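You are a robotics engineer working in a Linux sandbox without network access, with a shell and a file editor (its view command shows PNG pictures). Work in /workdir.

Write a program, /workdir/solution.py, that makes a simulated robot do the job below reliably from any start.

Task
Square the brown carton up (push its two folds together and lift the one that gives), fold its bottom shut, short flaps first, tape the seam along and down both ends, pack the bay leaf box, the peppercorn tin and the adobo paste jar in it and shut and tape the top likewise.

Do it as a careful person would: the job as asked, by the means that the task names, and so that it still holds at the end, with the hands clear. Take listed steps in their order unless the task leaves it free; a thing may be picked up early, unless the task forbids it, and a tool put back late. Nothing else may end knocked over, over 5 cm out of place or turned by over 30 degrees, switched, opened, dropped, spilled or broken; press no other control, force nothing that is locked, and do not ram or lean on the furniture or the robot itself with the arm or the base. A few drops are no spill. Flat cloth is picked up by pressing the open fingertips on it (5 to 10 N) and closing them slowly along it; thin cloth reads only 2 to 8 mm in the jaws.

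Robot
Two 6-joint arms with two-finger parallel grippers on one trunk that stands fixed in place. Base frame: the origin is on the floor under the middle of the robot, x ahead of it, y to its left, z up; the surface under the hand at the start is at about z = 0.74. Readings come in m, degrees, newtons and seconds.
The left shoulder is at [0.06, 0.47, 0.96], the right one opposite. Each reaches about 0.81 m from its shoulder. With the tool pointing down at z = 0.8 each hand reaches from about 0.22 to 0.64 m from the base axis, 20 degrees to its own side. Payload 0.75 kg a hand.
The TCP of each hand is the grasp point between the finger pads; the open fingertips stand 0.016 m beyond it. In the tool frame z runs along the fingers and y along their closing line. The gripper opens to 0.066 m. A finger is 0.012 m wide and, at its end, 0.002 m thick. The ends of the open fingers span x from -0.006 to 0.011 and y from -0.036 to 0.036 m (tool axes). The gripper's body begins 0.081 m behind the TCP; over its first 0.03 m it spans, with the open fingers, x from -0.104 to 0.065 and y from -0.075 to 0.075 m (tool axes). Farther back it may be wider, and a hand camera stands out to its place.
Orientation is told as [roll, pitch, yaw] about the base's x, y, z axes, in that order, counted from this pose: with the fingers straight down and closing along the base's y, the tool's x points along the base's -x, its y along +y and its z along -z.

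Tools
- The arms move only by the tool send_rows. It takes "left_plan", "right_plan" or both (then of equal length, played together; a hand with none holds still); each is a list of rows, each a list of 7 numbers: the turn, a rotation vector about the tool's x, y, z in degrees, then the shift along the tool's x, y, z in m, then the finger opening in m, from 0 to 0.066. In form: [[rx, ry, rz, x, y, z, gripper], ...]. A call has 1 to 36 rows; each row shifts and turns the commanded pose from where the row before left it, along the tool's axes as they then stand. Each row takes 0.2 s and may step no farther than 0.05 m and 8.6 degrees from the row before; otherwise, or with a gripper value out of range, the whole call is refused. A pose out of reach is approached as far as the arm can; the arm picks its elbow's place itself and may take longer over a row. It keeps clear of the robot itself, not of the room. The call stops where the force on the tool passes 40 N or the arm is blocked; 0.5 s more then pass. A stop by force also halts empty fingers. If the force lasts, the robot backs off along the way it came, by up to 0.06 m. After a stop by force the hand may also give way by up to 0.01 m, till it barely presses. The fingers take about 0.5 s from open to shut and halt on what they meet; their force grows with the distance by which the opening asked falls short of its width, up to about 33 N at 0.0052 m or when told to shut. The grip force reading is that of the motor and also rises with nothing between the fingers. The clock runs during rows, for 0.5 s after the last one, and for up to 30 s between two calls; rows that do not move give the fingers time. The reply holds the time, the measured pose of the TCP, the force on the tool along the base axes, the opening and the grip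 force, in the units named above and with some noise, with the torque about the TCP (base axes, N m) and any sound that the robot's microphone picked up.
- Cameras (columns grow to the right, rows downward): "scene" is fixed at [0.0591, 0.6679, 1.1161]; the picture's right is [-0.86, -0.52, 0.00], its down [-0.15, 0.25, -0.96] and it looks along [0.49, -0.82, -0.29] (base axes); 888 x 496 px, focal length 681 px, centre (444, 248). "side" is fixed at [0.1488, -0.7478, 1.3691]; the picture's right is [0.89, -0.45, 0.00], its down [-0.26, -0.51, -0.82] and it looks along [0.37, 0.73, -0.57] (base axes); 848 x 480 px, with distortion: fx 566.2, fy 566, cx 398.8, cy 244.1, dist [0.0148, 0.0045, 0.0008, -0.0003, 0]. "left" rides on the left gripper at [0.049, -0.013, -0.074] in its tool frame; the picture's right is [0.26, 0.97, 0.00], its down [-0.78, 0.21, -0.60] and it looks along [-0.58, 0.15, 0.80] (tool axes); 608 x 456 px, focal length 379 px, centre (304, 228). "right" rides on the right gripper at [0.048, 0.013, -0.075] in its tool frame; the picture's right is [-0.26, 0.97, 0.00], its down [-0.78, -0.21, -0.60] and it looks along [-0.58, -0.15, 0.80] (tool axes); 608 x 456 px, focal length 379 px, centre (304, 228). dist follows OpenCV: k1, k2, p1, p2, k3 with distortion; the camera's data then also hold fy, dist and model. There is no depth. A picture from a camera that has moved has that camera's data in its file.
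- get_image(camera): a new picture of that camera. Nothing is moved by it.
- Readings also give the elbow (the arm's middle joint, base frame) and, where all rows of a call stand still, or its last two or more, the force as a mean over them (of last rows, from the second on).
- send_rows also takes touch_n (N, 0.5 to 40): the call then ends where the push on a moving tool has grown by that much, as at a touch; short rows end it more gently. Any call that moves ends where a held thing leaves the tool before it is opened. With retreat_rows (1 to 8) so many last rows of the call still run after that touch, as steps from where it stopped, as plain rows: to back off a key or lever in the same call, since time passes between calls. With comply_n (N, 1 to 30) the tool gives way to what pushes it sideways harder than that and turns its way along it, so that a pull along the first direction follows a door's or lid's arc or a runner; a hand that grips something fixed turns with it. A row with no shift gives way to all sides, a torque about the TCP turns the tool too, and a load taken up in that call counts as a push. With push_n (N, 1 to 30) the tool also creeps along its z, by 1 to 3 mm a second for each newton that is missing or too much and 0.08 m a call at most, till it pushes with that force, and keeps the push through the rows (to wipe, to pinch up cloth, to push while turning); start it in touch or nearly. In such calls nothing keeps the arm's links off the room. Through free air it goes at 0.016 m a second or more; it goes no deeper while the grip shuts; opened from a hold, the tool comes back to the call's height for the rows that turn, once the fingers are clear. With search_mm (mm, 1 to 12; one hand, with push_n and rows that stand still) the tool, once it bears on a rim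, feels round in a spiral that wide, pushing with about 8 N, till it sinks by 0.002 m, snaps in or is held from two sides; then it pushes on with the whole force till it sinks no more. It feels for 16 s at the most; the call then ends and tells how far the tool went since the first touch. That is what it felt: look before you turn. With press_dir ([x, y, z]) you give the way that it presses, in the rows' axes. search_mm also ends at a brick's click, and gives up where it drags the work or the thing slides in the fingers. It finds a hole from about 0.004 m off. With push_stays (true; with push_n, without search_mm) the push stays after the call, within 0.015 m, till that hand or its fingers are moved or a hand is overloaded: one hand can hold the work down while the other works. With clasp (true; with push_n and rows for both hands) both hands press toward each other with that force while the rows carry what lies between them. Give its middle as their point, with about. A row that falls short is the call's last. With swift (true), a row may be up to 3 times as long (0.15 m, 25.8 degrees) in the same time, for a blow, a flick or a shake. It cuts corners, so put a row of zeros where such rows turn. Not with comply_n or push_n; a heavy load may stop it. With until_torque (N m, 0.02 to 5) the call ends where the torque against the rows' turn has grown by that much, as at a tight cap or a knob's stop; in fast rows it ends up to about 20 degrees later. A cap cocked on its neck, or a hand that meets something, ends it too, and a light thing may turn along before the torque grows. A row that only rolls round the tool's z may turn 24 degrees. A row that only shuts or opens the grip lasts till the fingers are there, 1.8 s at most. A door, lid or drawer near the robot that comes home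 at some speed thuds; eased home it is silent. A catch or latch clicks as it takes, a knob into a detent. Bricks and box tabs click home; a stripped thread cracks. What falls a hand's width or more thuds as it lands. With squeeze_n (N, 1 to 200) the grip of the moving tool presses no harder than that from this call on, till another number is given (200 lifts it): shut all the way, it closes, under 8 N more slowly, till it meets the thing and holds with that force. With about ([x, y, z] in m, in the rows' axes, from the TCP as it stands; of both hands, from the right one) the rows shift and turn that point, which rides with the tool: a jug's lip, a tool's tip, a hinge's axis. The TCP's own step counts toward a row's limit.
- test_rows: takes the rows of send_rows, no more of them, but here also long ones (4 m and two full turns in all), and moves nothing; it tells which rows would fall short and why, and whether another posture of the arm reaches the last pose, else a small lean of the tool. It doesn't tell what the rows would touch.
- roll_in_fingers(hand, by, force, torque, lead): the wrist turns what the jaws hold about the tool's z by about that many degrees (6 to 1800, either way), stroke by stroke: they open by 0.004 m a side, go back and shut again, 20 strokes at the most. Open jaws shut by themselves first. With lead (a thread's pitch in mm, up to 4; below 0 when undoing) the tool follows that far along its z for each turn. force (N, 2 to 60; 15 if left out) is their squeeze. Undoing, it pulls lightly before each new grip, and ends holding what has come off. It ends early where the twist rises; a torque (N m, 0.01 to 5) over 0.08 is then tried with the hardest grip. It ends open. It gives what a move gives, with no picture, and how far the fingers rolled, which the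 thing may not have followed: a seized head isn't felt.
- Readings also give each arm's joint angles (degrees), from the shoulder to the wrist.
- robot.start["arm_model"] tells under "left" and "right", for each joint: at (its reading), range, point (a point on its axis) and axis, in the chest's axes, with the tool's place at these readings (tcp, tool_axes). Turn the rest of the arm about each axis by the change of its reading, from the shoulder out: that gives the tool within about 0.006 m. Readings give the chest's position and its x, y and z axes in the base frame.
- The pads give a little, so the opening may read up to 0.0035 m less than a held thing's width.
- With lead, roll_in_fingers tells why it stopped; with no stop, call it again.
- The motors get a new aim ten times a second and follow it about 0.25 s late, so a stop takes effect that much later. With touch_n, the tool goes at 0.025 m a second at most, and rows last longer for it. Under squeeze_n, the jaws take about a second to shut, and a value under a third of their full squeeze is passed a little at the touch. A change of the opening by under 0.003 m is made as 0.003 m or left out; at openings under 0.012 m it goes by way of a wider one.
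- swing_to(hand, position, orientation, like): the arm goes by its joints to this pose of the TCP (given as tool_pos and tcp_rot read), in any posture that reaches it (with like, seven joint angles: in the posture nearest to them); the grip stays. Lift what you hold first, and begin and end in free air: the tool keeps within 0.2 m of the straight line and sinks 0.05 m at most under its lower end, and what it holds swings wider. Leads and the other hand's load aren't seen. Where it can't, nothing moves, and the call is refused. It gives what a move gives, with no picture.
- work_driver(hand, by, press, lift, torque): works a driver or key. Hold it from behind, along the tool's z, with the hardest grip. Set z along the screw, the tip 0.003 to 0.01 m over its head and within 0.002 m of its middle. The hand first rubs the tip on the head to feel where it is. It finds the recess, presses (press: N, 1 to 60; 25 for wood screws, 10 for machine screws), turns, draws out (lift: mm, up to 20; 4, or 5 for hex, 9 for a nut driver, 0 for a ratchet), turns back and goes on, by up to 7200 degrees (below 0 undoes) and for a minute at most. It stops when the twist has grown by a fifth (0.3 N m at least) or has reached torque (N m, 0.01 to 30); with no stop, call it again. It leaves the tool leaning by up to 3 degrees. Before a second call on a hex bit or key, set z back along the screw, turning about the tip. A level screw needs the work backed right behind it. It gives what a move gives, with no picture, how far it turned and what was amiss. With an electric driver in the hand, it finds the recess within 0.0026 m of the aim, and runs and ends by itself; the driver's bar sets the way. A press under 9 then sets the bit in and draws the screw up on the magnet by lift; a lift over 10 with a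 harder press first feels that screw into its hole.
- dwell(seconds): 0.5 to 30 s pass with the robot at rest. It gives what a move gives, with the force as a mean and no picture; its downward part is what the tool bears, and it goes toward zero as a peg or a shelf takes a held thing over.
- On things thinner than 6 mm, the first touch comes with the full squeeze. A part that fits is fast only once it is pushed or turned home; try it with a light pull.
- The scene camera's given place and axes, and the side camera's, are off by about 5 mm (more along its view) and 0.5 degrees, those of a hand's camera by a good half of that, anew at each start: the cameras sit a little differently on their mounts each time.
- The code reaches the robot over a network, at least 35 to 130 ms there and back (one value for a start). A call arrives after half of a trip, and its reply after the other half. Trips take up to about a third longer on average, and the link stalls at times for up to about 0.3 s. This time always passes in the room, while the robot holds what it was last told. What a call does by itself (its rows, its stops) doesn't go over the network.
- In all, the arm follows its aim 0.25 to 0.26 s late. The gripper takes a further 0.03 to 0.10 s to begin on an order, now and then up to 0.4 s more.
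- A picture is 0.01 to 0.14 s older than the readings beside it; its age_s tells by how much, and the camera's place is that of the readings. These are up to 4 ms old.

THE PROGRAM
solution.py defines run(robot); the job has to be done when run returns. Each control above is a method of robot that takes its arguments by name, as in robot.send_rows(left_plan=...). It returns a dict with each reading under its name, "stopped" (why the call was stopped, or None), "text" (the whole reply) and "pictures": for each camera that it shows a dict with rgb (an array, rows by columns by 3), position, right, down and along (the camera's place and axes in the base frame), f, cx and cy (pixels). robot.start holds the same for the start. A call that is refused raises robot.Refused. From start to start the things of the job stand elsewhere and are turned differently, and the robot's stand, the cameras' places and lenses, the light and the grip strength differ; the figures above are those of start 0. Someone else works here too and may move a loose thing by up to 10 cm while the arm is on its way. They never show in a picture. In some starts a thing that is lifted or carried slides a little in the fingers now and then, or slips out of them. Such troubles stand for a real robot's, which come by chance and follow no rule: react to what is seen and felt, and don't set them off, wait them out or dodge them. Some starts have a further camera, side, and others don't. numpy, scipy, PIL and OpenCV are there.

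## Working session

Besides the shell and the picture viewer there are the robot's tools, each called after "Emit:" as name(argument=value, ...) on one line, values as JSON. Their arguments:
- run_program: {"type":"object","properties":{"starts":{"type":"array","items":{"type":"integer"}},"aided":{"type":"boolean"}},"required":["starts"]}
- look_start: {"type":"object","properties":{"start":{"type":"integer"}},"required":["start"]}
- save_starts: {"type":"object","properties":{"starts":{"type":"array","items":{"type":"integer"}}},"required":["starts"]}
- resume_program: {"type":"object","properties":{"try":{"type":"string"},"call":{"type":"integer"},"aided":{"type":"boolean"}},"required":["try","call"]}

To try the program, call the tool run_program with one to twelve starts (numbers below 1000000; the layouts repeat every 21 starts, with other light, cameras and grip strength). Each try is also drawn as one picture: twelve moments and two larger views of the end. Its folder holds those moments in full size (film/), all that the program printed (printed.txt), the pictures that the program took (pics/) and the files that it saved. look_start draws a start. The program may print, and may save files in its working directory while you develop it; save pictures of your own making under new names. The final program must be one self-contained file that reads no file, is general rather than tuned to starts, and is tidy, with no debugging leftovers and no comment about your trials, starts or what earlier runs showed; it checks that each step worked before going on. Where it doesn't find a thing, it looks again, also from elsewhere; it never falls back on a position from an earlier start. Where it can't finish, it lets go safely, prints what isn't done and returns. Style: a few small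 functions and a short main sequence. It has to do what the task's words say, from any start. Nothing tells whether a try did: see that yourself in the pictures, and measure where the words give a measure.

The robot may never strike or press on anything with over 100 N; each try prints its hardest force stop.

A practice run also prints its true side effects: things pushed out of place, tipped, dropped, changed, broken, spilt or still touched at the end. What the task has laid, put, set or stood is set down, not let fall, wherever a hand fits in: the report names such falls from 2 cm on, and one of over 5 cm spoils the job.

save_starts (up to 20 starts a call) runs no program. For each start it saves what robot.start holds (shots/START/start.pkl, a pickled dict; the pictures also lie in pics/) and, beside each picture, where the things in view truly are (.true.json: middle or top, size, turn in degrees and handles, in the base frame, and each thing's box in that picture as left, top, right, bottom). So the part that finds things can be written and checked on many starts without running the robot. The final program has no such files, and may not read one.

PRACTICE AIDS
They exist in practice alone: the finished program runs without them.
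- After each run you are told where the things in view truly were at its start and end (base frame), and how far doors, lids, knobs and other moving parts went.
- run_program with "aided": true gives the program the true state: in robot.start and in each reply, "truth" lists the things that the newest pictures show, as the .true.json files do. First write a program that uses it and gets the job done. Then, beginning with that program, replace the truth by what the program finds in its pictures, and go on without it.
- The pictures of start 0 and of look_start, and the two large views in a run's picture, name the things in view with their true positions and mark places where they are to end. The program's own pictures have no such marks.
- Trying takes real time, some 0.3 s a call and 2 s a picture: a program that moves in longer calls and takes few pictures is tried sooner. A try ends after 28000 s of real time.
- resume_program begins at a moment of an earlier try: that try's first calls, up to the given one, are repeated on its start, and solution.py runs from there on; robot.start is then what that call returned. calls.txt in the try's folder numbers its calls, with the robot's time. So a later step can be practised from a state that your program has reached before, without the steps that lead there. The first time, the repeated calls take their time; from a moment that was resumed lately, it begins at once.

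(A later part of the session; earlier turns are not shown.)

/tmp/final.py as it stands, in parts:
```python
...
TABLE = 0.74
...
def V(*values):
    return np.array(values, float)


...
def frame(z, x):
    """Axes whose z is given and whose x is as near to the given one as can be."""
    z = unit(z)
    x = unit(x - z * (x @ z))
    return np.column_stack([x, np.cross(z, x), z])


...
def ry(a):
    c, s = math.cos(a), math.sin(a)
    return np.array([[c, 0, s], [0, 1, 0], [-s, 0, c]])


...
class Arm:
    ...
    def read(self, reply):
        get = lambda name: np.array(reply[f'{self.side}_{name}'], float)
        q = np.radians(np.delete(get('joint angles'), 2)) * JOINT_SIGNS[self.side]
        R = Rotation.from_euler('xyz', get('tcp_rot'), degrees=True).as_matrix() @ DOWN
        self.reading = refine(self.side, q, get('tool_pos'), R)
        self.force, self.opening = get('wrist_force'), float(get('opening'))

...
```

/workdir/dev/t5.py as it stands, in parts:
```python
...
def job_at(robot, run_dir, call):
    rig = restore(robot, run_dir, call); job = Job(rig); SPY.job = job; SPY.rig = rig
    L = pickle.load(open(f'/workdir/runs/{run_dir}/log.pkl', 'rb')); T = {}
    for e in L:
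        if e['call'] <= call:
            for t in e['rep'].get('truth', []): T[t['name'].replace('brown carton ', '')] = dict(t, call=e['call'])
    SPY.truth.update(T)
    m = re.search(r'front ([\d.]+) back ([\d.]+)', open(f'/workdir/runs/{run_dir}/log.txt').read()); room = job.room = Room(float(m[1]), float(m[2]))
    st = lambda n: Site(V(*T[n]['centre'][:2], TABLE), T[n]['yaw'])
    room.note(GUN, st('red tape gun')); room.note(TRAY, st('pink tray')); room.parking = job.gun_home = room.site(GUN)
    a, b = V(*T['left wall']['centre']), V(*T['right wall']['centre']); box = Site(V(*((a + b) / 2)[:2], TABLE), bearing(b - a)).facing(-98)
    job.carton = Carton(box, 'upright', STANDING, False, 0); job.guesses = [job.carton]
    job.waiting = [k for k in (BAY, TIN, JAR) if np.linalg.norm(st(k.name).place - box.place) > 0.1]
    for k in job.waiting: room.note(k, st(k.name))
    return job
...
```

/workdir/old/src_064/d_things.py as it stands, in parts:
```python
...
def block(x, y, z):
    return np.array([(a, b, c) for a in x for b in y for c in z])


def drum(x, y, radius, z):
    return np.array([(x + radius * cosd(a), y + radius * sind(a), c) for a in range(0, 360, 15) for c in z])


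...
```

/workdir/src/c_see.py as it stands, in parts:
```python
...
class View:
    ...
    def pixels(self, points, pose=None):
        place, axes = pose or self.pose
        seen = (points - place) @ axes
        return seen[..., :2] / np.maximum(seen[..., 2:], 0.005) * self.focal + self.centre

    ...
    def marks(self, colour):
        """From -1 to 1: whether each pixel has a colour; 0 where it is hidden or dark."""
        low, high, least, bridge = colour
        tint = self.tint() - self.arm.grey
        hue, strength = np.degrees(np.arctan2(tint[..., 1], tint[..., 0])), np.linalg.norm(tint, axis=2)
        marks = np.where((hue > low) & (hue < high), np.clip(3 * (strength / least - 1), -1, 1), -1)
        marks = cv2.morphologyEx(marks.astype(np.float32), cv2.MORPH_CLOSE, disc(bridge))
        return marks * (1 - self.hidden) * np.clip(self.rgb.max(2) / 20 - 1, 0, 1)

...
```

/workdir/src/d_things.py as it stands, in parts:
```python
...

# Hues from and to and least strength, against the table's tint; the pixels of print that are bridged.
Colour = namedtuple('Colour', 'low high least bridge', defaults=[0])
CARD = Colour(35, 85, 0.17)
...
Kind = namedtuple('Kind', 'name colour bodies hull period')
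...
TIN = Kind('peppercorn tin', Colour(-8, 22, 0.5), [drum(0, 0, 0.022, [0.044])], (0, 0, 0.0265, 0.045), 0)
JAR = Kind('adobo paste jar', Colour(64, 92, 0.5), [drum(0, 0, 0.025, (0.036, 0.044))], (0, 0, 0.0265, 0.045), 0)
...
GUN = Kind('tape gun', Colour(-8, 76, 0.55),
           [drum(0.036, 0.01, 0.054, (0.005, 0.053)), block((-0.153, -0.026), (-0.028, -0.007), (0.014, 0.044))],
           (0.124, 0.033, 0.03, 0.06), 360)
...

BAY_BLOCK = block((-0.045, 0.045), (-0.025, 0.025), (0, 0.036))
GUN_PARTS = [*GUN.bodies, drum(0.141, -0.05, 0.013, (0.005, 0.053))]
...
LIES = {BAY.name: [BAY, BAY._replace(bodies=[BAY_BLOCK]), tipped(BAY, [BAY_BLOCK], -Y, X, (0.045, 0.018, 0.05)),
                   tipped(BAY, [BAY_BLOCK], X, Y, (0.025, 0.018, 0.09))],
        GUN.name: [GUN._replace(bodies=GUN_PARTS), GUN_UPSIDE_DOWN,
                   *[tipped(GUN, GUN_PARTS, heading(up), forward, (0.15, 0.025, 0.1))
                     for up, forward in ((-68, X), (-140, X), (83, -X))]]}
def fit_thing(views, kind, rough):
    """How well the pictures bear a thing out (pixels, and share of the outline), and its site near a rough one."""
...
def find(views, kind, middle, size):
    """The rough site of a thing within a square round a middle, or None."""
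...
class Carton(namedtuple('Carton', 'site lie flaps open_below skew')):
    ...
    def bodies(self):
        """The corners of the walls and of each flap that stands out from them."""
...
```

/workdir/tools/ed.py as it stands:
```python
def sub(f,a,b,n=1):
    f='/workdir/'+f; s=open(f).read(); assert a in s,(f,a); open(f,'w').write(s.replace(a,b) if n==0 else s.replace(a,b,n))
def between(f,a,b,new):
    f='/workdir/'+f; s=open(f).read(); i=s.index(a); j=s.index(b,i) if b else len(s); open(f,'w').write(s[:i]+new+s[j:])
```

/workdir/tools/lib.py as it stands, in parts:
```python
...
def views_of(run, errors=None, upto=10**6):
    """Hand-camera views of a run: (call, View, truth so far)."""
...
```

View /tmp/m.png

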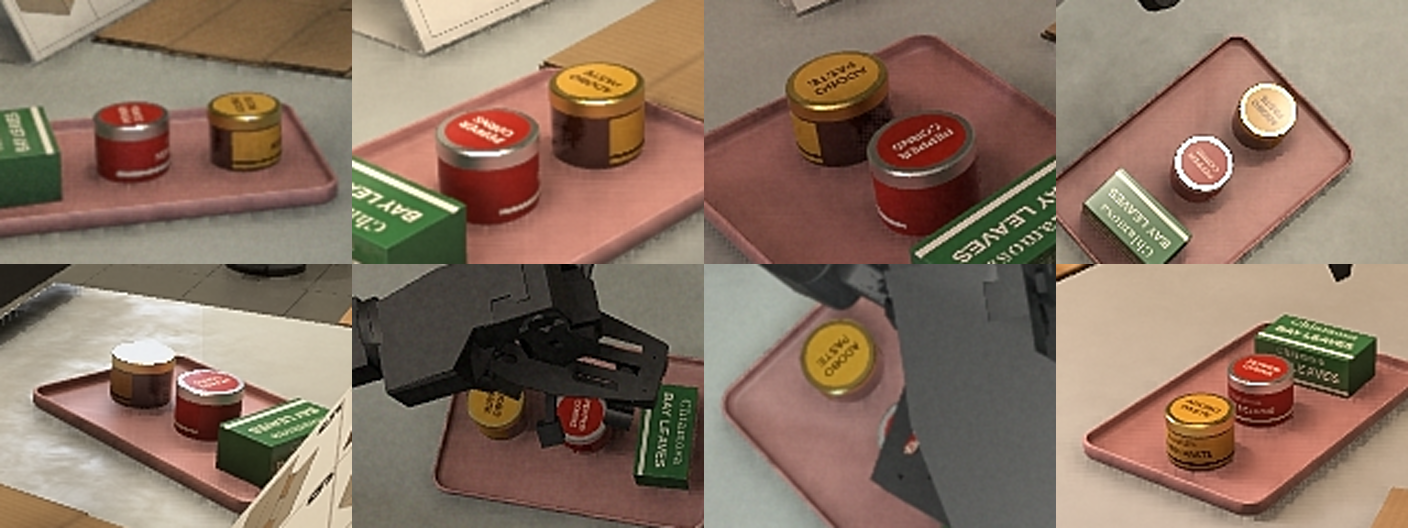

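```bash
cd /workdir; python3 - <<'EOF'
exec(open('tools/ed.py').read())
sub('src/d_things.py', '''BAY_BLOCK = block(''', '''def on_side(kind, band):
    """A round thing on its side, its lid to its left; it shows its colour in a band, counted from its underside."""
    body = drum(0, 0, 0.0265, band) @ frame(-Y, X) + V(0, -0.0205, 0.029)
    return kind._replace(bodies=[body], hull=(0.0265, 0.0205, 0, 0.055), period=180)


BAY_BLOCK = block(''')
sub('src/d_things.py', '''        GUN.name: [GUN._replace''', '''        TIN.name: [TIN, on_side(TIN, (0, 0.033))],
        JAR.name: [JAR, on_side(JAR, (0.031, 0.041)), on_side(JAR, (0.005, 0.041))],
        GUN.name: [GUN._replace''')
EOF
cat > /tmp/v.py <<'EOF'
exec(open('/workdir/tools/lib.py').read())
print(LIES[JAR.name][1].bodies[0].min(0), LIES[JAR.name][1].bodies[0].max(0))
vs = [(c, v, T) for c, v, T in views_of('082_start455', upto=560) if c >= 480]
for (c0, a, _), (c, b, T) in zip(vs, vs[1:]):
    if a.arm.side != b.arm.side or c - c0 > 3: continue
    spot = V(0.44, 0.05, TABLE); out = []
    for lie in LIES[JAR.name]:
        rough = find([a, b], lie, spot, 0.16)
        if rough:
            px, share, site = fit_thing([a, b], lie, rough)
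            out.append('%5.0f %.2f %4.0f %4.0f %4.0f' % (px, share, *(site.place[:2] - T[JAR.name]['centre'][:2]) * 1000, site.yaw))
        else: out.append(' ' * 25)
    print(c, ' | '.join(out))
EOF
python3 /tmp/v.py
```

```text
[-0.0265  0.0105  0.0025] [0.0265 0.0205 0.0555]
482   430 0.50  -11   -7 -180 | -3598 0.00 -145  -53 -180 |  -413 0.25 -136  111 -108
484 -1538 0.10   89   83 -180 | -1361 0.38   -1  -11  -16 | -3439 0.00   55   75 -140
486  -800 0.24  -59 -108 -180 | -2233 0.30    2   20 -182 | -1105 0.18  -59 -121 -113
488  -553 0.33  -66 -142 -180 | -1583 0.36    6   20 -193 |  -535 0.39  -73 -154 -108
490   -53 0.05 -101 -116 -180 |  -816 0.18  -25   36 -114 |    -5 0.00 -105 -113  -20
492  -849 0.15  109  -43 -180 | -1514 0.28   22    9  -43 | -1217 0.25   92  -29 -146
494  -185 0.25   79  -33 -180 | -2140 0.28   -1   -8  -38 |  -932 0.35   78  -43  -41
496   -28 0.10    8 -117 -180 | -1237 0.13    1   15   60 |   -41 0.40   10 -120  -41
498   -48 0.20 -151  -38 -180 |  -904 0.15   -3   -7  -38 |   376 0.34   -7 -123 -185
500  -168 0.37  -74 -120 -180 | -2029 0.06   -9   28  -38 |  -443 0.25  -72 -121 -222
502 -1337 0.33  -57 -113 -180 | -2247 0.24    3   22 -184 | -1140 0.24  -61 -111 -131
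504  -435 0.15  -71 -146 -180 | -1522 0.26    0   22 -186 |  -420 0.72  -69 -134 -114
506   -20 0.10 -102 -117 -180 | -1682 0.43    3   18 -185 |    -8 0.00 -105 -113  -20
508  -835 0.10  113  -39 -180 | -1461 0.24   25    6  -43 | -1198 0.07   95  -44 -141
510  -261 0.15   75  -33 -180 | -1121 0.28   41   38 -170 |   -58 0.55   92  -24  -41
512   -36 0.15    7 -115 -180 | -1917 0.32   -1  -11  -15 |   -41 0.40    8 -121  -40
514   541 0.50    4 -123 -180 | -1029 0.10   -5   -8  -39 |   573 0.36    2 -128  -62
516  -152 0.34  -76 -123 -180 | -1932 0.14   -2   23  -38 |   -70 0.45  -74 -123 -113
518 -1119 0.27  -59 -110 -180 | -1754 0.30  -16   26 -134 | -1399 0.23  -67 -130 -112
520  -389 0.35  -71 -133 -180 | -1338 0.27    2   22 -182 |  -184 0.40  -69 -135 -114
522   -62 0.40   90  114 -180 | -2821 0.32   -2   -7  -39 |  -898 0.13   87  103 -140
524                           | -3869 0.14   -9   -1  -40 |  -363 0.43   34 -123 -192
526  -940 0.05   23  -53 -180 |  -682 0.30  -36   17 -120 | -1939 0.03   22  -53 -100
528                           |  -547 0.32  -15   28 -136 | -1135 0.10   -3   76  -32
530   -25 0.15  -34  136 -180 | -2043 0.19    5  -15  -64 |   294 0.31   59 -138 -143
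532  -422 0.47  -39 -108 -180 | -1164 0.19   -3   -7  -40 |  -477 0.37  -38  -96 -116
540 -1287 0.18  -84    1 -180 |  -731 0.23  -39    5 -135 | -1269 0.17  -79   12  -99
542  -655 0.20  -94   24 -180 |  -367 0.30  -28   18 -147 |  -696 0.03  -87   20  -69
544 -1272 0.39  -34   18 -180 |  -195 0.41  -30   24 -114 | -1375 0.24   -1   17 -172
549 -1441 0.26  -72  -94 -180 | -1819 0.28    1   22 -186 | -1268 0.16  -77  -86  -94
551  -560 0.20  -82 -122 -180 | -1232 0.29    2   22 -188 |  -589 0.33  -88 -133  -97
554   -14 0.05   53  144 -180 | -1048 0.15   45   32 -183 | -1060 0.00   51  123  -10
556  -441 0.00   39  115 -180 | -1898 0.15   -2   19 -169 |  -958 0.47   31  111 -140
559   -29 0.20   73  154 -180 | -2117 0.23   -1    2   38 | -1713 0.10   51  141  -59
```

```bash
cd /workdir; ls -d runs/0[5-8]* | wc -l; grep -l 'CHECKPOINT pack3' runs/*/log.txt | wc -l; grep -E 'TROUBLE.*(held thing left|slid in the|not in the fingers).*pack' runs/*/log.txt | sed -E 's/runs\///; s/\/log.txt//; s/the commanded pose.*@/@/; s/.<lambda>., .pack., .pack_one., //' | cut -c1-150
```

```text
161
45
070_start341:TROUBLE the bay leaf box is not in the fingers @ ['pick', 'check_held']
070_start341:TROUBLE the bay leaf box is not in the fingers @ ['pick', 'check_held']
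070_start352:TROUBLE the bay leaf box is not in the fingers @ ['pick', 'check_held']
070_start352:TROUBLE the peppercorn tin is not in the fingers @ ['pick', 'check_held']
070_start353:TROUBLE the adobo paste jar is not in the fingers @ ['pick', 'check_held']
070_start353:TROUBLE the adobo paste jar is not in the fingers @ ['pick', 'check_held']
070_start360:TROUBLE stopped in row 5 (left hand): the held thing left the tool; @ ['pick', 'one', 'move']
072_start381:TROUBLE the bay leaf box is not in the fingers @ ['pick', 'check_held']
072_start381:TROUBLE stopped in row 5 (left hand): the held thing left the tool; @ ['put_down', 'one', 'move']
072_start385:TROUBLE stopped in row 12 (right hand): the held thing left the tool; @ ['pick', 'one', 'move']
072_start390:TROUBLE stopped in row 8 (right hand): the held thing left the tool; @ ['put_in', 'travel', 'move']
072_start390:TROUBLE the bay leaf box is not in the fingers @ ['pick', 'check_held']
072_start397:TROUBLE the bay leaf box is not in the fingers @ ['pick', 'check_held']
074_start417:TROUBLE stopped in row 14 (right hand): the held thing left the tool; @ ['pick', 'one', 'move']
079_start444:TROUBLE the bay leaf box is not in the fingers @ ['pick', 'check_held']
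079_start445:TROUBLE stopped in row 7 (left hand): the held thing left the tool; @ ['put_down', 'send', 'travel', 'move']
079_start445:TROUBLE the bay leaf box has slid in the fingers @ ['pick']
079_start450:TROUBLE stopped in row 6 (left hand): the held thing left the tool; @ ['put_down', 'send', 'travel', 'move']
082_start455:TROUBLE stopped in row 14 (right hand): the held thing left the tool; @ ['lift_up', 'one', 'move']
082_start458:TROUBLE the peppercorn tin has slid in the fingers @ ['lift_up']
```

```bash
cd /workdir; for r in 070_start360 072_start381 072_start385 072_start390 074_start417 079_start445 079_start450 082_start458; do echo == $r; grep -B3 -A7 -E 'TROUBLE.*(held thing left|slid in the).*pack' runs/$r/log.txt | grep -E 'route|MOVED|saw (bay|pep|ado)|lifted|gripped' | cut -c1-170 | head -5; done; echo; grep -E 'TROUBLE.*held thing left.*(gun|tape)' runs/0[78]*/log.txt | sed -E 's/runs\///; s/\/log.txt//; s/: the held.*@/ @/; s/TROUBLE stopped in//' | cut -c1-130
```

```text
== 070_start360
      saw bay leaf box [0.575 0.042] -119.7 err [ 4 -3] 0.3  share 0.97 views 1
[240] gripped t=422 l:e-1/-0/2 F-3/2/12 o57 r:e-1/-0/-0 F-0/0/1 o66 w 2.0 b 0/-0/0/0 t 0/-0/0/0 385/-133/742 -87/0 | 575/43/762 -115/1 in hand 7/-2/8 
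      saw bay leaf box [0.577 0.051] -110.5 err [2 6] 0.5  share 0.88 views 2
    route bay leaf box 8.7 Grasp(side='left', azimuth=-110.54644914034633, tilt=40, along=-0.025, lean=14, veer=12) (array([0.33 , 0.035]), Grasp(side='left', azimuth=-12
      saw bay leaf box [0.578 0.05 ] -110.4 err [3 5] 0.6  share 0.93 views 2
== 072_start381
[703] gripped t=1223 l:e-0/-1/2 F5/-2/9 o56 r:e-0/-1/3 F5/-2/2 o66 w 89.4 b 90/90/90/90 t 1/-0/1/-0 335/-188/792 84/90 | 579/51/762 -111/0 in hand 5/-3/9 
[704] lifted t=1226 l:e-3/3/-13 F7/-4/-6 o54 r:e-0/-1/3 F4/-2/2 o66 w 89.4 b 90/90/90/90 t 1/-0/1/-0 335/-188/792 84/90 | 576/55/826 -112/3 in hand 5/-3/11 
    route bay leaf box 0.0 Grasp(side='right', azimuth=55.0, tilt=27, along=0.02, lean=0, veer=0) None
      saw bay leaf box [ 0.261 -0.075] -20.5 err [-316 -131] -89.5  share 0.10 views 2
== 072_start385
      saw bay leaf box [0.293 0.062] -145.3 err [-10  -2] -0.3  share 0.72 views 1
[654] gripped t=1094 l:e1/2/2 F3/-0/1 o66 r:e1/-0/-2 F1/3/4 o49 w 89.4 b 90/90/90/90 t 0/-0/1/1 386/-203/792 83/90 | 302/65/758 -144/0 in hand 15/-2/4 
      saw bay leaf box [0.311 0.071] -144.7 err [-4 -3] -0.7  share 0.77 views 2
    route bay leaf box 0.1 Grasp(side='right', azimuth=35.29394716753785, tilt=27, along=0.02, lean=0, veer=0) None
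      saw bay leaf box [0.311 0.072] -144.6 err [-4 -2] -0.6  share 0.71 views 2
== 072_start390
[577] lifted t=1016 l:e-3/2/1 F2/-1/0 o66 r:e1/-0/1 F0/2/-6 o49 w 89.5 b 90/90/90/90 t 1/-0/1/0 406/-181/792 81/90 | 330/31/921 -86/49 in hand 24/-1/45 
      saw bay leaf box [ 0.442 -0.028] -158.3 err [ 1 -3] -0.3  share 0.49 views 2
    route bay leaf box 11.9 Grasp(side='left', azimuth=-158.31139709418372, tilt=5, along=-0.025, lean=20, veer=12) (array([0.33, 0.02]), Grasp(side='left', azimuth=-85, 
    route peppercorn tin 3.1 Grasp(side='left', azimuth=-9.129634387354415, tilt=5, along=0, lean=0, veer=0) (array([0.33, 0.05]), Grasp(side='left', azimuth=-5, tilt=5, 
      saw peppercorn tin [0.492 0.124] -180.0 err [ 1 -2]   share 1.00 views 2
== 074_start417
[421] gripped t=743 l:e-3/-0/-1 F3/-1/1 o66 r:e1/2/2 F3/5/1 o49 w 89.3 b 90/90/90/90 t 0/-0/0/1 350/-193/792 83/90 | 335/24/759 -144/0 in hand 24/-2/3 
      saw bay leaf box [0.358 0.046] -136.9 err [4 0] -0.9  share 0.65 views 2 h 0.04 px 6972
      saw bay leaf box [0.356 0.046] -127.2 err [2 0] 8.8  share 0.36 views 2 h 0.05 px 6065
      saw bay leaf box [0.356 0.054] -35.5 err [2 8] -79.5  share 0.23 views 2 h 0.09 px 3278
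    route bay leaf box 0.0 Grasp(side='right', azimuth=43.14459572212655, tilt=27, along=0.02, lean=0, veer=0) None
== 079_start445
[392] lifted t=777 l:e-1/-1/-1 F0/-2/-6 o52 r:e-1/-3/-1 F2/-1/1 o66 w 89.7 b 90/90/90/90 t 1/-0/0/1 351/-182/792 84/90 | 547/72/840 -146/2 in hand -26/2/20 
      saw bay leaf box [0.432 0.034] -143.6 err [ 0 -6] -3.6  share 0.77 views 2 h 0.04 px 10987
      saw bay leaf box [0.43  0.033] -143.5 err [-2 -7] -3.5  share 0.60 views 2 h 0.05 px 10439
      saw bay leaf box [0.407 0.039] -142.9 err [-25  -1] -2.9  share 0.28 views 2 h 0.09 px 7004
      saw bay leaf box [0.431 0.035] -142.3 err [-1 -5] -2.3  share 0.98 views 2 h 0.04 px 12584
== 079_start450
[468] lifted t=836 l:e-3/-2/-3 F3/-1/-8 o51 r:e-5/3/3 F3/0/2 o66 w 89.5 b 90/90/90/90 t 0/-0/1/-0 311/-247/792 89/90 | 524/49/840 107/0 in hand 6/-1/11 
      saw peppercorn tin [0.455 0.042] -180.0 err [1 2]   share 1.00 views 2 h 0.045 px 1756
      saw peppercorn tin [0.454 0.04 ] -180.0 err [0 0]   share 0.93 views 2 h 0.045 px 3005
    route peppercorn tin 1.0 Grasp(side='right', azimuth=np.float64(52.3386674812722), tilt=34, along=0.0, lean=0, veer=0) None
      saw peppercorn tin [0.455 0.043] -180.0 err [1 3]   share 0.92 views 2 h 0.045 px 1223
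== 082_start458
[440] gripped t=782 l:e-0/3/1 F3/-1/1 o66 r:e1/2/1 F-4/-11/4 o51 w 89.4 b 90/90/90/90 t 1/-0/1/1 378/-208/792 83/90 | 361/111/765 -174/0 in hand 5/-2/11 
[442] lifted t=786 l:e-1/4/2 F3/-2/1 o66 r:e0/1/-3 F1/3/-7 o52 w 89.4 b 90/90/90/90 t 1/-0/1/1 378/-208/792 83/90 | 360/110/943 -177/8 in hand 14/-2/27 
    route peppercorn tin 1.0 Grasp(side='right', azimuth=np.float64(62.858996903710334), tilt=34, along=0.0, lean=0, veer=0) None
      saw peppercorn tin [0.356 0.109] -180.0 err [-5 -2]   share 0.76 views 2 h 0.045 px -264

072_start386: row 5 (right hand) @ ['make_room', 'fetch_gun', 'take_gun', 'move']
072_start390: row 7 (right hand) @ ['<lambda>', 'tape_end', 'fetch_gun', 'take_gun', 'move']
072_start397: row 3 (right hand) @ ['tape_end', 'fetch_gun', 'take_gun', 'go', 'move']
074_start411: row 5 (right hand) @ ['tape_end', 'tape_half', 'go', 'move']
074_start418: row 5 (right hand) @ ['tape_end', 'tape_half', 'go', 'move']
074_start420: row 11 (right hand) @ ['tape_end', 'fetch_gun', 'take_gun', 'move']
077_start424: row 10 (right hand) @ ['back', 'fetch_gun', 'bring_round', 'travel', 'move']
078_start434: row 11 (right hand) @ ['<lambda>', 'drop', 'fetch_gun', 'take_gun', 'move']
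078_start434: row 3 (right hand) @ ['back', 'lay_gun', 'lay_gun_down', 'go', 'move']
078_start434: row 6 (right hand) @ ['withdraw', 'find_lying', 'turn_gun_over', 'go', 'move']
078_start434: row 11 (right hand) @ ['back', 'fetch_gun', 'take_gun', 'move']
078_start439: row 5 (right hand) @ ['back', 'fetch_gun', 'take_gun', 'move']
082_start458: row 7 (right hand) @ ['make_room', 'fetch_gun', 'take_gun', 'move']
082_start458: row 3 (right hand) @ ['make_room', 'lay_gun', 'lay_gun_down', 'go', 'move']
082_start459: row 6 (right hand) @ ['tape_end', 'fetch_gun', 'take_gun', 'move']
```

```bash
cd /workdir; python3 - <<'EOF'
exec(open('tools/ed.py').read())
between('src/d_things.py', 'def on_side(kind, band):', 'BAY_BLOCK = block(', '''def on_side(kind, colour, length):
    """A round thing that lies on its side, its axis along u."""
    body = drum(0, 0, 0.0255, (-length / 2, length / 2)) @ ry(math.pi / 2) + Z * 0.029
    return Kind(kind.name, colour, [body], (0.025, 0.0265, 0, 0.04), 180)


''')
between('src/d_things.py', "        TIN.name: [TIN, on_side", "        GUN.name: [GUN._replace", '''        TIN.name: [TIN, on_side(TIN, TIN.colour._replace(bridge=4), 0.033)],
        JAR.name: [JAR, on_side(JAR, JAR.colour._replace(bridge=6, shade=0.55), 0.041)],
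''')
sub('src/d_things.py', '''# Hues from and to and least strength, against the table's tint; the pixels of print that are bridged.
Colour = namedtuple('Colour', 'low high least bridge', defaults=[0])''', '''# Hues from and to and least strength, against the table's tint; the pixels of print that are bridged; the share of
# the picture's brightness under which anything counts.
Colour = namedtuple('Colour', 'low high least bridge shade', defaults=[0, 0])''')
sub('src/c_see.py', '''        low, high, least, bridge = colour
        tint = self.tint() - self.arm.grey
''', '''        low, high, least, bridge, shade = colour
        tint, light = self.tint() - self.arm.grey, self.rgb.mean(2)
''')
sub('src/c_see.py', '''        marks = cv2.morphologyEx(''', '''        marks = np.maximum(marks, np.clip(10 * (shade - light / np.percentile(light, 70)), -1, 1)) if shade else marks
        marks = cv2.morphologyEx(''')
EOF
python3 /tmp/v.py | cut -c1-70; cat >> /tmp/v.py <<'EOF'
ims = []
for c, v, T in vs[:40]:
    u = v.pixels(V(*T[JAR.name]['centre'])).astype(int)
    if not (50 < u[0] < 550 and 50 < u[1] < 400) or v.hidden[u[1], u[0]]: continue
    m = v.marks(LIES[JAR.name][1].colour); crop = lambda im: cv2.resize(im[u[1]-50:u[1]+50, u[0]-50:u[0]+50], None, fx=1.6, fy=1.6)
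    ims.append(np.vstack([crop(v.rgb[..., ::-1].astype(np.uint8)), crop(np.dstack([(m * 127 + 128).astype(np.uint8)] * 3))]))
cv2.imwrite('/tmp/m.png', np.hstack(ims[:9]))
EOF
python3 /tmp/v.py > /dev/null
```

```text
[-0.0205 -0.0255  0.0035] [0.0205 0.0255 0.0545]
482   430 0.50  -11   -7 -180 |  1225 0.75   -4  -11  -23
484 -1538 0.10   89   83 -180 |  4711 0.40   -3   -7    6
486  -800 0.24  -59 -108 -180 |  6797 0.42   -3   -6  -32
488  -553 0.33  -66 -142 -180 |  5329 0.37   -1  -10    6
490   -53 0.05 -101 -116 -180 |  4511 0.49   -1   -9    3
492  -849 0.15  109  -43 -180 |  4128 0.34   -4  -12   23
494  -185 0.25   79  -33 -180 |  3667 0.50   -5   -9  -26
496   -28 0.10    8 -117 -180 |  3952 0.50   -4   -9  -24
498   -48 0.20 -151  -38 -180 |  1803 0.43    4  -10 -167
500  -168 0.37  -74 -120 -180 |  3680 0.36    1   -9 -176
502 -1337 0.33  -57 -113 -180 |  7545 0.59   -2   -6 -119
504  -435 0.15  -71 -146 -180 |  5401 0.36    0   -9    3
506   -20 0.10 -102 -117 -180 |  4539 0.44   -2   -9   -6
508  -835 0.10  113  -39 -180 |  4099 0.40   -3   -9  -16
510  -261 0.15   75  -33 -180 |  3656 0.46   -6  -10  -27
512   -36 0.15    7 -115 -180 |  4061 0.46   -5   -9  -23
514   541 0.50    4 -123 -180 |  1779 0.37    3  -11 -167
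516  -152 0.34  -76 -123 -180 |  3562 0.31   -1  -10 -177
518 -1119 0.27  -59 -110 -180 |  7642 0.60   -2   -7 -120
520  -389 0.35  -71 -133 -180 |  5276 0.40    2   -7   -1
522   -62 0.40   90  114 -180 |  4946 0.53   -0  -12   37
524                           |  5760 0.69   -1   -6 -123
526  -940 0.05   23  -53 -180 |  2809 0.60   -5  -11  -26
528                           |  2192 0.56   -0   -8   -3
530   -25 0.15  -34  136 -180 |  3661 0.38   -0  -14   35
532  -422 0.47  -39 -108 -180 |  1426 0.56    1  -10  -97
540 -1287 0.18  -84    1 -180 |  6377 0.48   -4   -7  -31
542  -655 0.20  -94   24 -180 |  6063 0.60   -4   -7  -30
544 -1272 0.39  -34   18 -180 |  3491 0.61   -3   -7  -28
549 -1441 0.26  -72  -94 -180 |  7523 0.62   -2   -7 -121
551  -560 0.20  -82 -122 -180 |  5114 0.33   -2   -6  -27
554   -14 0.05   53  144 -180 |  3596 0.40   -4  -12   10
556  -441 0.00   39  115 -180 |  4366 0.54   -5  -11  -30
559   -29 0.20   73  154 -180 |  2151 0.31   -2   -7    4
```

View /tmp/m.png

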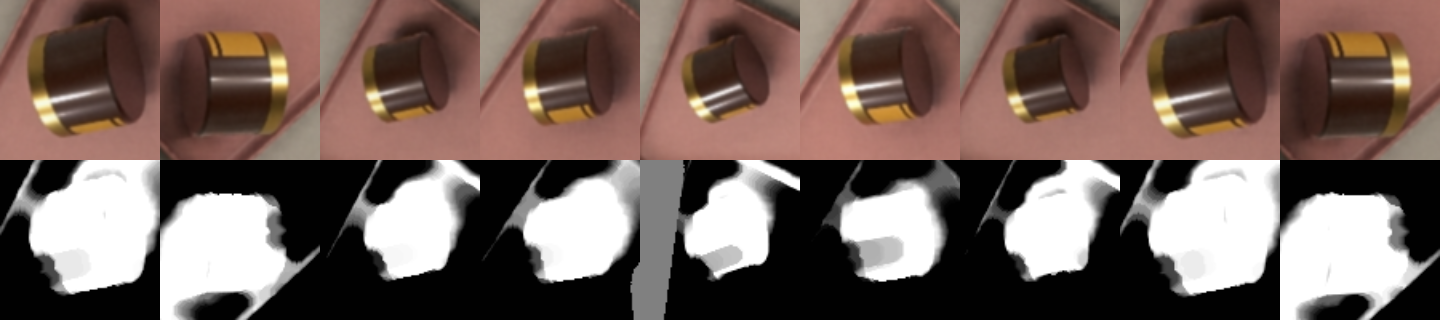

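```bash
cd /workdir; cp src/d_things.py /tmp/d_side.py; cp src/c_see.py /tmp/c_side.py; python3 - <<'EOF'
exec(open('tools/ed.py').read())
between('src/d_things.py', 'def on_side(kind, colour, length):', 'BAY_BLOCK = block(', '')
between('src/d_things.py', "        TIN.name: [TIN, on_side", "        GUN.name: [GUN._replace", '')
sub('src/d_things.py', '''# Hues from and to and least strength, against the table's tint; the pixels of print that are bridged; the share of
# the picture's brightness under which anything counts.
Colour = namedtuple('Colour', 'low high least bridge shade', defaults=[0, 0])''', '''# Hues from and to and least strength, against the table's tint; the pixels of print that are bridged.
Colour = namedtuple('Colour', 'low high least bridge', defaults=[0])''')
sub('src/c_see.py', '''        low, high, least, bridge, shade = colour
        tint, light = self.tint() - self.arm.grey, self.rgb.mean(2)
''', '''        low, high, least, bridge = colour
        tint = self.tint() - self.arm.grey
''')
sub('src/c_see.py', '''        marks = np.maximum(marks, np.clip(10 * (shade - light / np.percentile(light, 70)), -1, 1)) if shade else marks
''', '')
EOF
cat mk.sh; cat dev/h2.py | head -120; cat dev/t5.py
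```

```text
#!/bin/sh
# dev build; STOP=name from the environment
cd /workdir; { cat src/[a-z]_*.py dev/h2.py; echo "STOP = '$STOP'"; } > solution.py; python3 -c "import ast;ast.parse(open('solution.py').read())"
import os, pickle, time, traceback, io
np.set_printoptions(precision=3, suppress=True, linewidth=170)
DRY = False
FITS = []
LOG = open('log.txt', 'w')
def say(*a, **k): print(*a, **k, file=LOG, flush=True)
class Spy:
    def __init__(s, robot, first=0):
        s.robot = robot; s.start = robot.start; s.Refused = robot.Refused; s.n = first; s.log = []; s.truth = {}; s.rig = None; s.rep = robot.start; s.note('start', {}, robot.start)
    def note(s, name, kw, rep):
        for t in rep.get('truth', []):
            n = t['name'].replace('brown carton ', ''); old = s.truth.get(n)
            if old and 'centre' in t and n in ('bay leaf box', 'peppercorn tin', 'adobo paste jar', 'pink tray', 'leaflet', 'red tape gun', 'brown carton'):
                far = all(np.linalg.norm(V(*r[h + '_tool_pos']) - c) > (0.13 if 'tin' in n or 'jar' in n or 'bay' in n else 0.22) for r in (rep, s.rep) if 'left_tool_pos' in r for h in ('left', 'right') for c in (V(*t['centre']), V(*old['centre'])))
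                if (far or n in ('pink tray', 'leaflet')) and np.linalg.norm(V(*t['centre']) - old['centre']) > 0.006: say('    MOVED', n, old['centre'], t['centre'], old['yaw'], t['yaw'], t['tilt'], 'calls', old['call'], s.n)
            s.truth[n] = dict(t, call=s.n)
        if 'left_tool_pos' in rep: s.rep = rep
        arms = {a.side: pickle.loads(pickle.dumps(a.__dict__)) for a in (s.rig.left, s.rig.right)} if s.rig else None
        s.log.append(dict(call=s.n, name=name, kw={k: v for k, v in kw.items() if 'plan' not in k}, arms=arms,
                          rep={k: ({c: {a: b for a, b in p.items() if a != 'rgb'} for c, p in v.items()} if k == 'pictures' else v) for k, v in rep.items()}))
        if name not in ('start', 'get_image'):
            for line in rep['text'].split('\n'):
                if line.strip() and not line.startswith(('t:', 'left_', 'right_', 'chest', 'left joints', 'right joints', 'truth', 'stops so far')): say('    call', s.n, line[:230])
    def __getattr__(s, name):
        def call(**kw):
            rep = getattr(s.robot, name)(**kw); s.n += 1; s.note(name, kw, rep); return rep
        return call
NAMES = {'tray': 'pink tray', 'tape gun': 'red tape gun', 'flat carton': 'brown carton'}
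def told(kind, site, text):
    T = SPY.truth; out = ['      saw', kind.name, site.place[:2], '%.1f' % site.yaw]
    if kind is BOX and 'left wall' in T and 'right wall' in T:
        a, b = V(*T['left wall']['centre']), V(*T['right wall']['centre']); t = dict(centre=(a + b) / 2, yaw=bearing(b - a), call=min(T['left wall']['call'], T['right wall']['call']))
        text += ' w %.1f' % T['left wall']['now'] + ' | ' + ' | '.join(FITS); FITS.clear()
    else: t = T.get(NAMES.get(kind.name, kind.name))
    if t:
        c = V(*t['centre']) + (heading(t['yaw']) * 0.075 if kind is FLAT else 0)
        out += ['err', ((site.place - c)[:2] * 1000).round().astype(int), '%.1f' % ((site.yaw - t['yaw'] + 90) % 180 - 90) if kind.period else '', 'old' if t['call'] < SPY.n - 4 else '']
    say(*out, text)
def peek(arm): SPY.rig.look(arm)
def show(tag='', thing=None):
    T = SPY.truth; g = lambda n: T.get(n, {}).get('now'); c = T.get('brown carton', {}); r = SPY.rig
    f = lambda v: '/'.join('-' if x is None else f'{x:.0f}' for x in v)
    out = [f"[{SPY.n}] {tag} t={SPY.rep['t']:.0f}"] + [f"{a.side[0]}:e{f((a.at[0] - a.goal[0]) * 1000)} F{f(a.force)} o{a.opening * 1000:.0f}" + (f' J{f(np.degrees(a.reading - a.target))}' if np.abs(a.reading - a.target).max() > 0.1 else '') for a in (r.left, r.right)]
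    if T: out += ['w', g('left wall'), 'b', f([g(n + ' bottom flap') for n in ('left', 'right', 'front', 'back')]), 't', f([g(n + ' top flap') for n in ('left', 'right', 'front', 'back')]), f(V(*c.get('centre', (0, 0, 0))) * 1000), f([c.get('yaw'), c.get('tilt')])]
    t = T.get('red tape gun' if thing == 1 else thing.name) if thing else None
    if t:
        arm = min(r.arms, key=lambda a: np.linalg.norm(a.at[0] - t['centre'])); p, R = arm.at
        out += ['|', f(V(*t['centre']) * 1000), f([t['yaw'], t['tilt']]), 'in hand', f(R.T @ (V(*t['centre']) - p) * 1000), 'old' if t['call'] != SPY.n else '']
    say(*out)
NAMES_OF_STEPS = 'survey plan square upend b_tape1 b_spin b_tape2 back stand pack1 pack2 pack3 t_tape1 t_spin t_tape2 gun'.split()
real_run, real_insist, RealRig = run, Job.insist, Rig
def insist(job, step):
    SPY.job = job; real_insist(job, step); name = NAMES_OF_STEPS.pop(0); say('CHECKPOINT', name, SPY.n, 't=%.0f' % SPY.rep['t'])
    if name == STOP: raise SystemError('stop')
Job.insist = insist
def Rig(robot):
    SPY.rig = RealRig(robot); return SPY.rig
def run(robot):
    global SPY
    SPY = Spy(robot)
    try: real_run(SPY)
    except Exception: say('FAILED', *[l for l in traceback.format_exc().split('\n') if 'File' in l or 'Error' in l or 'Trouble' in l][-6:], sep='\n')
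    finally: pickle.dump(SPY.log, open('log.pkl', 'wb'))
import re
def job_at(robot, run_dir, call):
    rig = restore(robot, run_dir, call); job = Job(rig); SPY.job = job; SPY.rig = rig
    L = pickle.load(open(f'/workdir/runs/{run_dir}/log.pkl', 'rb')); T = {}
    for e in L:
        if e['call'] <= call:
            for t in e['rep'].get('truth', []): T[t['name'].replace('brown carton ', '')] = dict(t, call=e['call'])
    SPY.truth.update(T)
    m = re.search(r'front ([\d.]+) back ([\d.]+)', open(f'/workdir/runs/{run_dir}/log.txt').read()); room = job.room = Room(float(m[1]), float(m[2]))
    st = lambda n: Site(V(*T[n]['centre'][:2], TABLE), T[n]['yaw'])
    room.note(GUN, st('red tape gun')); room.note(TRAY, st('pink tray')); room.parking = job.gun_home = room.site(GUN)
    a, b = V(*T['left wall']['centre']), V(*T['right wall']['centre']); box = Site(V(*((a + b) / 2)[:2], TABLE), bearing(b - a)).facing(-98)
    job.carton = Carton(box, 'upright', STANDING, False, 0); job.guesses = [job.carton]
    job.waiting = [k for k in (BAY, TIN, JAR) if np.linalg.norm(st(k.name).place - box.place) > 0.1]
    for k in job.waiting: room.note(k, st(k.name))
    return job
def run(robot):
    job = job_at(robot, RUN, CALL)
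    try: real_insist(job, lambda: job.pack(4 - len(job.waiting)) if job.waiting[:1] == [BAY] else None)
    except Exception: say('FAILED', traceback.format_exc()[-900:])
    say('END', job.waiting and [k.name for k in job.waiting], job.flaws)
RUN, CALL = '079_start444', 439
```

```bash
cd /workdir; cp solution.py /tmp/solution_082.py; STOP=square ./mk.sh; tail -1 solution.py; cat src/b_arm.py
```

```text
STOP = 'square'
# ---------------------------------------------------------------- arms

TIP = V(0.002, 0, 0.016)
EASY_WRIST = V(0, 0, 1.5, 0, 1.5, 0)


def with_tip(point, axes, grip=0, push=NONE, tip=TIP):
    """The pose (place, axes, opening, push) that has a point of the fingers at a point of the room."""
    return point - axes @ tip, axes, grip, push


def raised(pose, height):
    return pose[0] + Z * height, pose[1], pose[2], NONE


def in_reach(side, pose):
    """A pose, drawn toward the shoulder as far as the arm needs."""
    p, R = pose[:2]
    for _ in range(40):
        if np.linalg.norm(p - R[:, 2] * HAND - SHOULDER[side]) > 0.57:
            p = p + 0.005 * unit((SHOULDER[side] - p) * V(1, 1, 0))
    return (p, *pose[1:])


def above(poses, height):
    """The poses of both hands, raised and within reach."""
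    return [in_reach(side, raised(pose, height)) for side, pose in zip(SHOULDER, poses)]


def way_out(arm):
    """Poses that take a hand's push off, back it away a little and lift it, if it is low or holds the gun."""
    p, R = arm.at
    lift = np.clip(1.05 - p[2], 0.06 * (arm.load[0] > 0), 0.17)
    back = (p - R[:, 2] * V(0.015, 0.015, 0), R, arm.grip, NONE)
    poses = (p, *back[1:]), back, in_reach(arm.side, raised(back, lift))
    return [pose for pose in poses if lift and inverse(arm.side, *pose[:2]) is not None]


class Arm:
    """One arm. Poses are true ones: the errors of the readings are allowed for."""

    def __init__(self, side, reply):
        self.side = side
        self.errors = np.zeros(12)      # joint offsets, then shift and turn of the camera on its mount
        self.grey = np.zeros(2)         # the tint that the table has in its camera
        self.way = np.zeros(6)          # the direction in which each joint last moved
        self.trim = np.zeros(6)         # how much each joint was measured to lag beyond the model
        self.grip, self.push = OPEN, np.zeros(3)
        self.load = (0.0, np.zeros(3))  # mass in the hand, and its centre in the tool's frame
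        self.lever = np.zeros(3)        # where the push acts, in the tool's frame
        self.adrift = False             # whether a stop has left its commanded pose in doubt
        self.read(reply)
        self.aim = (forward(side, self.reading)[0] + V(0.001, 0, 0.0055), DOWN)
        self.target = self.reading.copy()

    def read(self, reply):
        get = lambda name: np.array(reply[f'{self.side}_{name}'], float)
        q = np.radians(np.delete(get('joint angles'), 2)) * JOINT_SIGNS[self.side]
        R = Rotation.from_euler('xyz', get('tcp_rot'), degrees=True).as_matrix() @ DOWN
        self.reading = refine(self.side, q, get('tool_pos'), R)
        self.force, self.opening = get('wrist_force'), float(get('opening'))

    @property
    def at(self):
        return forward(self.side, self.reading + self.errors[:6])

    @property
    def goal(self):
        return forward(self.side, self.target + self.errors[:6])

    @property
    def pose(self):
        return (*self.goal, self.grip, self.push)

    def point(self, local):
        """Where a point of the tool is."""
        p, R = self.at
        return p + R @ local

    def solve(self, p, R, near):
        """Joint angles for a pose: within their limits, or hardly farther out than they are."""
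        q, now = posture(self.side, p, R, near), self.reading + self.errors[:6]
        if q is None or np.any(q < np.minimum(JOINT_MIN, now - 0.03)) or np.any(q > np.maximum(JOINT_MAX, now + 0.03)):
            raise Trouble(f'the {self.side} hand cannot reach {np.round(p, 3)}')
        return q

    def steps(self, path):
        """A path in joint readings, with the opening and push at each."""
        q, steps = self.target + self.errors[:6], []
        for p, R, grip, push in path:
            q = self.solve(p, R, q)
            steps.append((q - self.errors[:6], grip, push))
        return steps

    def strain(self):
        """How far the soft joints give under the hand's push and load."""
        weight, R = 9.81 * self.load[0] * Z, self.goal[1]
        wrench = np.r_[self.push + weight, np.cross(R @ self.load[1], weight) + np.cross(R @ self.lever, self.push)]
        return jacobian(self.side, self.target).T @ wrench / STIFFNESS

    def command(self):
        return forward(self.side, self.target - lag(self.side, self.target, self.way) - self.trim + self.strain())

    def row(self, q, grip, push):
        """The row that takes the commanded pose to where it must be for the hand to push so at q."""
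        self.way = np.clip(self.way + (q - self.target) / math.radians(0.4), -1, 1)
        self.target, self.grip, self.push = q, grip, push
        (p, R), (p0, R0) = self.command(), self.aim
        twist, shift = np.degrees(rotvec(R0.T @ R)), R0.T @ (p - p0)
        twist *= min(1, 8.5 / (np.linalg.norm(twist) + 1e-9))
        shift *= min(1, 0.049 / (np.linalg.norm(shift) + 1e-9))
        self.aim = (p0 + R0 @ shift, R0 @ spin(np.radians(twist)))
        return [float(value) for value in (*twist, *shift, grip)]

    def compliance(self):
        """How far the hand gives to a force, as a matrix."""
        J = jacobian(self.side, self.target)[:3]
        return J / STIFFNESS @ J.T

    def miss(self):
        return self.goal[0] - self.at[0]

    def halted(self):
        """After a stop the commanded pose is the measured one."""
        self.target, self.push = self.reading.copy(), np.zeros(3)
        self.trim[:] = 0
        self.aim, self.adrift = self.command(), True

    def line(self, *keys, step=0.03, after=None):
        """Poses along straight lines through keys (place, axes, opening, push); None keeps a value."""
        poses = list(after or [])
        for key in keys:
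            p0, R0, _, f0 = last = poses[-1] if poses else self.pose
            p1, R1, grip, f1 = (old if new is None else new for new, old in zip((*key, None, None, None), last))
            twist = rotvec(R0.T @ R1)
            n = math.ceil(max(np.linalg.norm(p1 - p0) / step, angle_between(R0, R1) / 6.5,
                              np.linalg.norm(f1 - f0) / 4, 1) - 1e-6)
            poses += [(p0 + (p1 - p0) * t, R0 @ spin(twist * t), grip, f0 + (f1 - f0) * t)
                      for t in np.arange(1, n + 1) / n]
        return poses

    def swing(self, p, R, grip, near):
        """Poses along an even move of the joints; where the wrist passes through straight, it moves alone."""
        first, last = self.target + self.errors[:6], self.solve(p, R, near)
        keys = [first, last]
        if first[4] * last[4] < 0:
            straight = first + (last - first) * first[4] / (first[4] - last[4])
            keys[1:1] = [straight + np.eye(6)[4] * np.clip(q[4], -0.23, 0.15) for q in (first, last)]
        poses = []
        for q0, q1 in zip(keys, keys[1:]):
            fine = [forward(self.side, q0 + (q1 - q0) * t) for t in np.linspace(0, 1, 21)]
            pace = max(max(np.linalg.norm(a[0] - b[0]) / 0.035, angle_between(a[1], b[1]) / 7)
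                       for a, b in zip(fine, fine[1:]))
            n = max(1, math.ceil(pace * 20), math.ceil(np.abs(q1 - q0).max() / 0.2))
            poses += [(*forward(self.side, q0 + (q1 - q0) * i / n), grip, NONE) for i in range(1, n + 1)]
        return poses


class Rig:
    """Both arms and their cameras."""

    def __init__(self, robot):
        self.robot = robot
        self.arms = self.left, self.right = Arm('left', robot.start), Arm('right', robot.start)
        self.heard = ''
        self.doubted = None             # where a thing was last missed from close by

    def move(self, left=None, right=None, shortfall=0.012, **options):
        """Plays lists of poses; a hand that is stopped, or falls short by more than is allowed, is trouble."""
        paths = {arm: arm.steps(path) for arm, path in zip(self.arms, (left, right)) if path}
        count = max(map(len, paths.values()), default=0)
        for first in range(0, count, 36):
            rows = range(first, min(count, first + 36))
            plans = {arm.side + '_plan': [arm.row(*path[min(i, len(path) - 1)]) for i in rows]
                     for arm, path in paths.items()}
            reply = self.robot.send_rows(**plans, **options)
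            self.left.read(reply)
            self.right.read(reply)
            self.heard = reply.get('heard', '')
            halted = [arm for arm in paths if reply['stopped']
                      or f'{arm.side} hand out of reach' in reply['text'] and np.linalg.norm(arm.miss()) > shortfall]
            for arm in halted:
                arm.halted()
            if halted:
                raise Trouble(reply['stopped'] or f'the {halted[0].side} hand fell short')
            if 'thud' in self.heard and self.right.load[0] > 0.4:
                raise Trouble('the tape gun was heard to fall')

    def go(self, left, right, step=0.03):
        """Moves each hand that is given a pose there along a straight line."""
        self.move(*[pose and arm.line(pose, step=step) for arm, pose in zip(self.arms, (left, right))])

    def travel(self, left, right, near=(EASY_WRIST, EASY_WRIST)):
        """Swings each hand that is given a pose there through free air, and sees that it arrives."""
        paths = [pose and arm.swing(*pose[:3], like) for arm, pose, like in zip(self.arms, (left, right), near)]
        self.move(*paths, shortfall=np.inf)
        for arm, path in zip(self.arms, paths):
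            if path and (np.abs(arm.reading - arm.target).max() > 0.2 or np.linalg.norm(arm.miss()) > 0.02):
                say('    REPOSTURE', arm.side, np.degrees(arm.reading - arm.target).round())
                self.anchor(arm)

    def anchor(self, arm):
        """Gives an arm its commanded pose and posture outright, where rows only add to the last."""
        p, R = arm.command()
        try:
            reply = self.robot.swing_to(
                hand=arm.side, position=p.tolist(),
                orientation=Rotation.from_matrix(R @ DOWN).as_euler('xyz', degrees=True).tolist(),
                like=np.insert(np.degrees(arm.target * JOINT_SIGNS[arm.side]), 2, 0).tolist())
        except self.robot.Refused as refusal:
            arm.halted()
            raise Trouble(f'the {arm.side} arm cannot swing: {refusal}') from None
        arm.aim, arm.adrift = (p, R), False
        arm.read(reply)

    def follow(self, hands, angles, strength=1.15):
        """Bends a flap by the poses hands(angle, strength), and adapts the strength to how the flap keeps up."""
        for angle in angles:
            pushes = [strong[3] - weak[3] for weak, strong in zip(hands(angle, 0), hands(angle, 1))]
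            for _ in range(3):
                self.go(*hands(angle, strength), 0.007)
                behind = sum(push @ arm.miss() for arm, push in zip(self.arms, pushes))
                give = sum(push @ arm.compliance() @ push for arm, push in zip(self.arms, pushes))
                show(f'follow {angle} k{strength:.2f} lag{1000 * behind / np.linalg.norm(pushes, axis=1).max():.0f}')
                strength = np.clip(strength + np.clip(0.6 * behind / give, -0.25, 0.2), 0.5, 1.9)
                if behind < 0.007 * np.linalg.norm(pushes, axis=1).max():
                    break
        return strength

    def one(self, arm, path, **options):
        self.move(**{arm.side: path}, **options)

    def wait(self, seconds):
        reply = self.robot.dwell(seconds=seconds)
        for arm in self.arms:
            arm.read(reply)

    def settle(self, *arms, within=0.0015):
        """Corrects hands in free air till they are where they were sent."""
        for _ in range(3):
            again = {}
            for arm in arms:
                if np.linalg.norm(arm.miss()) > within:
                    miss = arm.reading - arm.target
                    wrong = np.abs(miss) > np.radians([0.08, 0.08, 0.08, 0.3, 0.15, 0.6])
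                    arm.trim += miss * wrong
                    arm.way[wrong] = -np.sign(miss[wrong])
                    again[arm.side] = [arm.pose]
            if not again:
                break
            self.move(**again)

    def look(self, arm):
        return View(arm, self.robot.get_image(camera=arm.side)['pictures'][arm.side])
```

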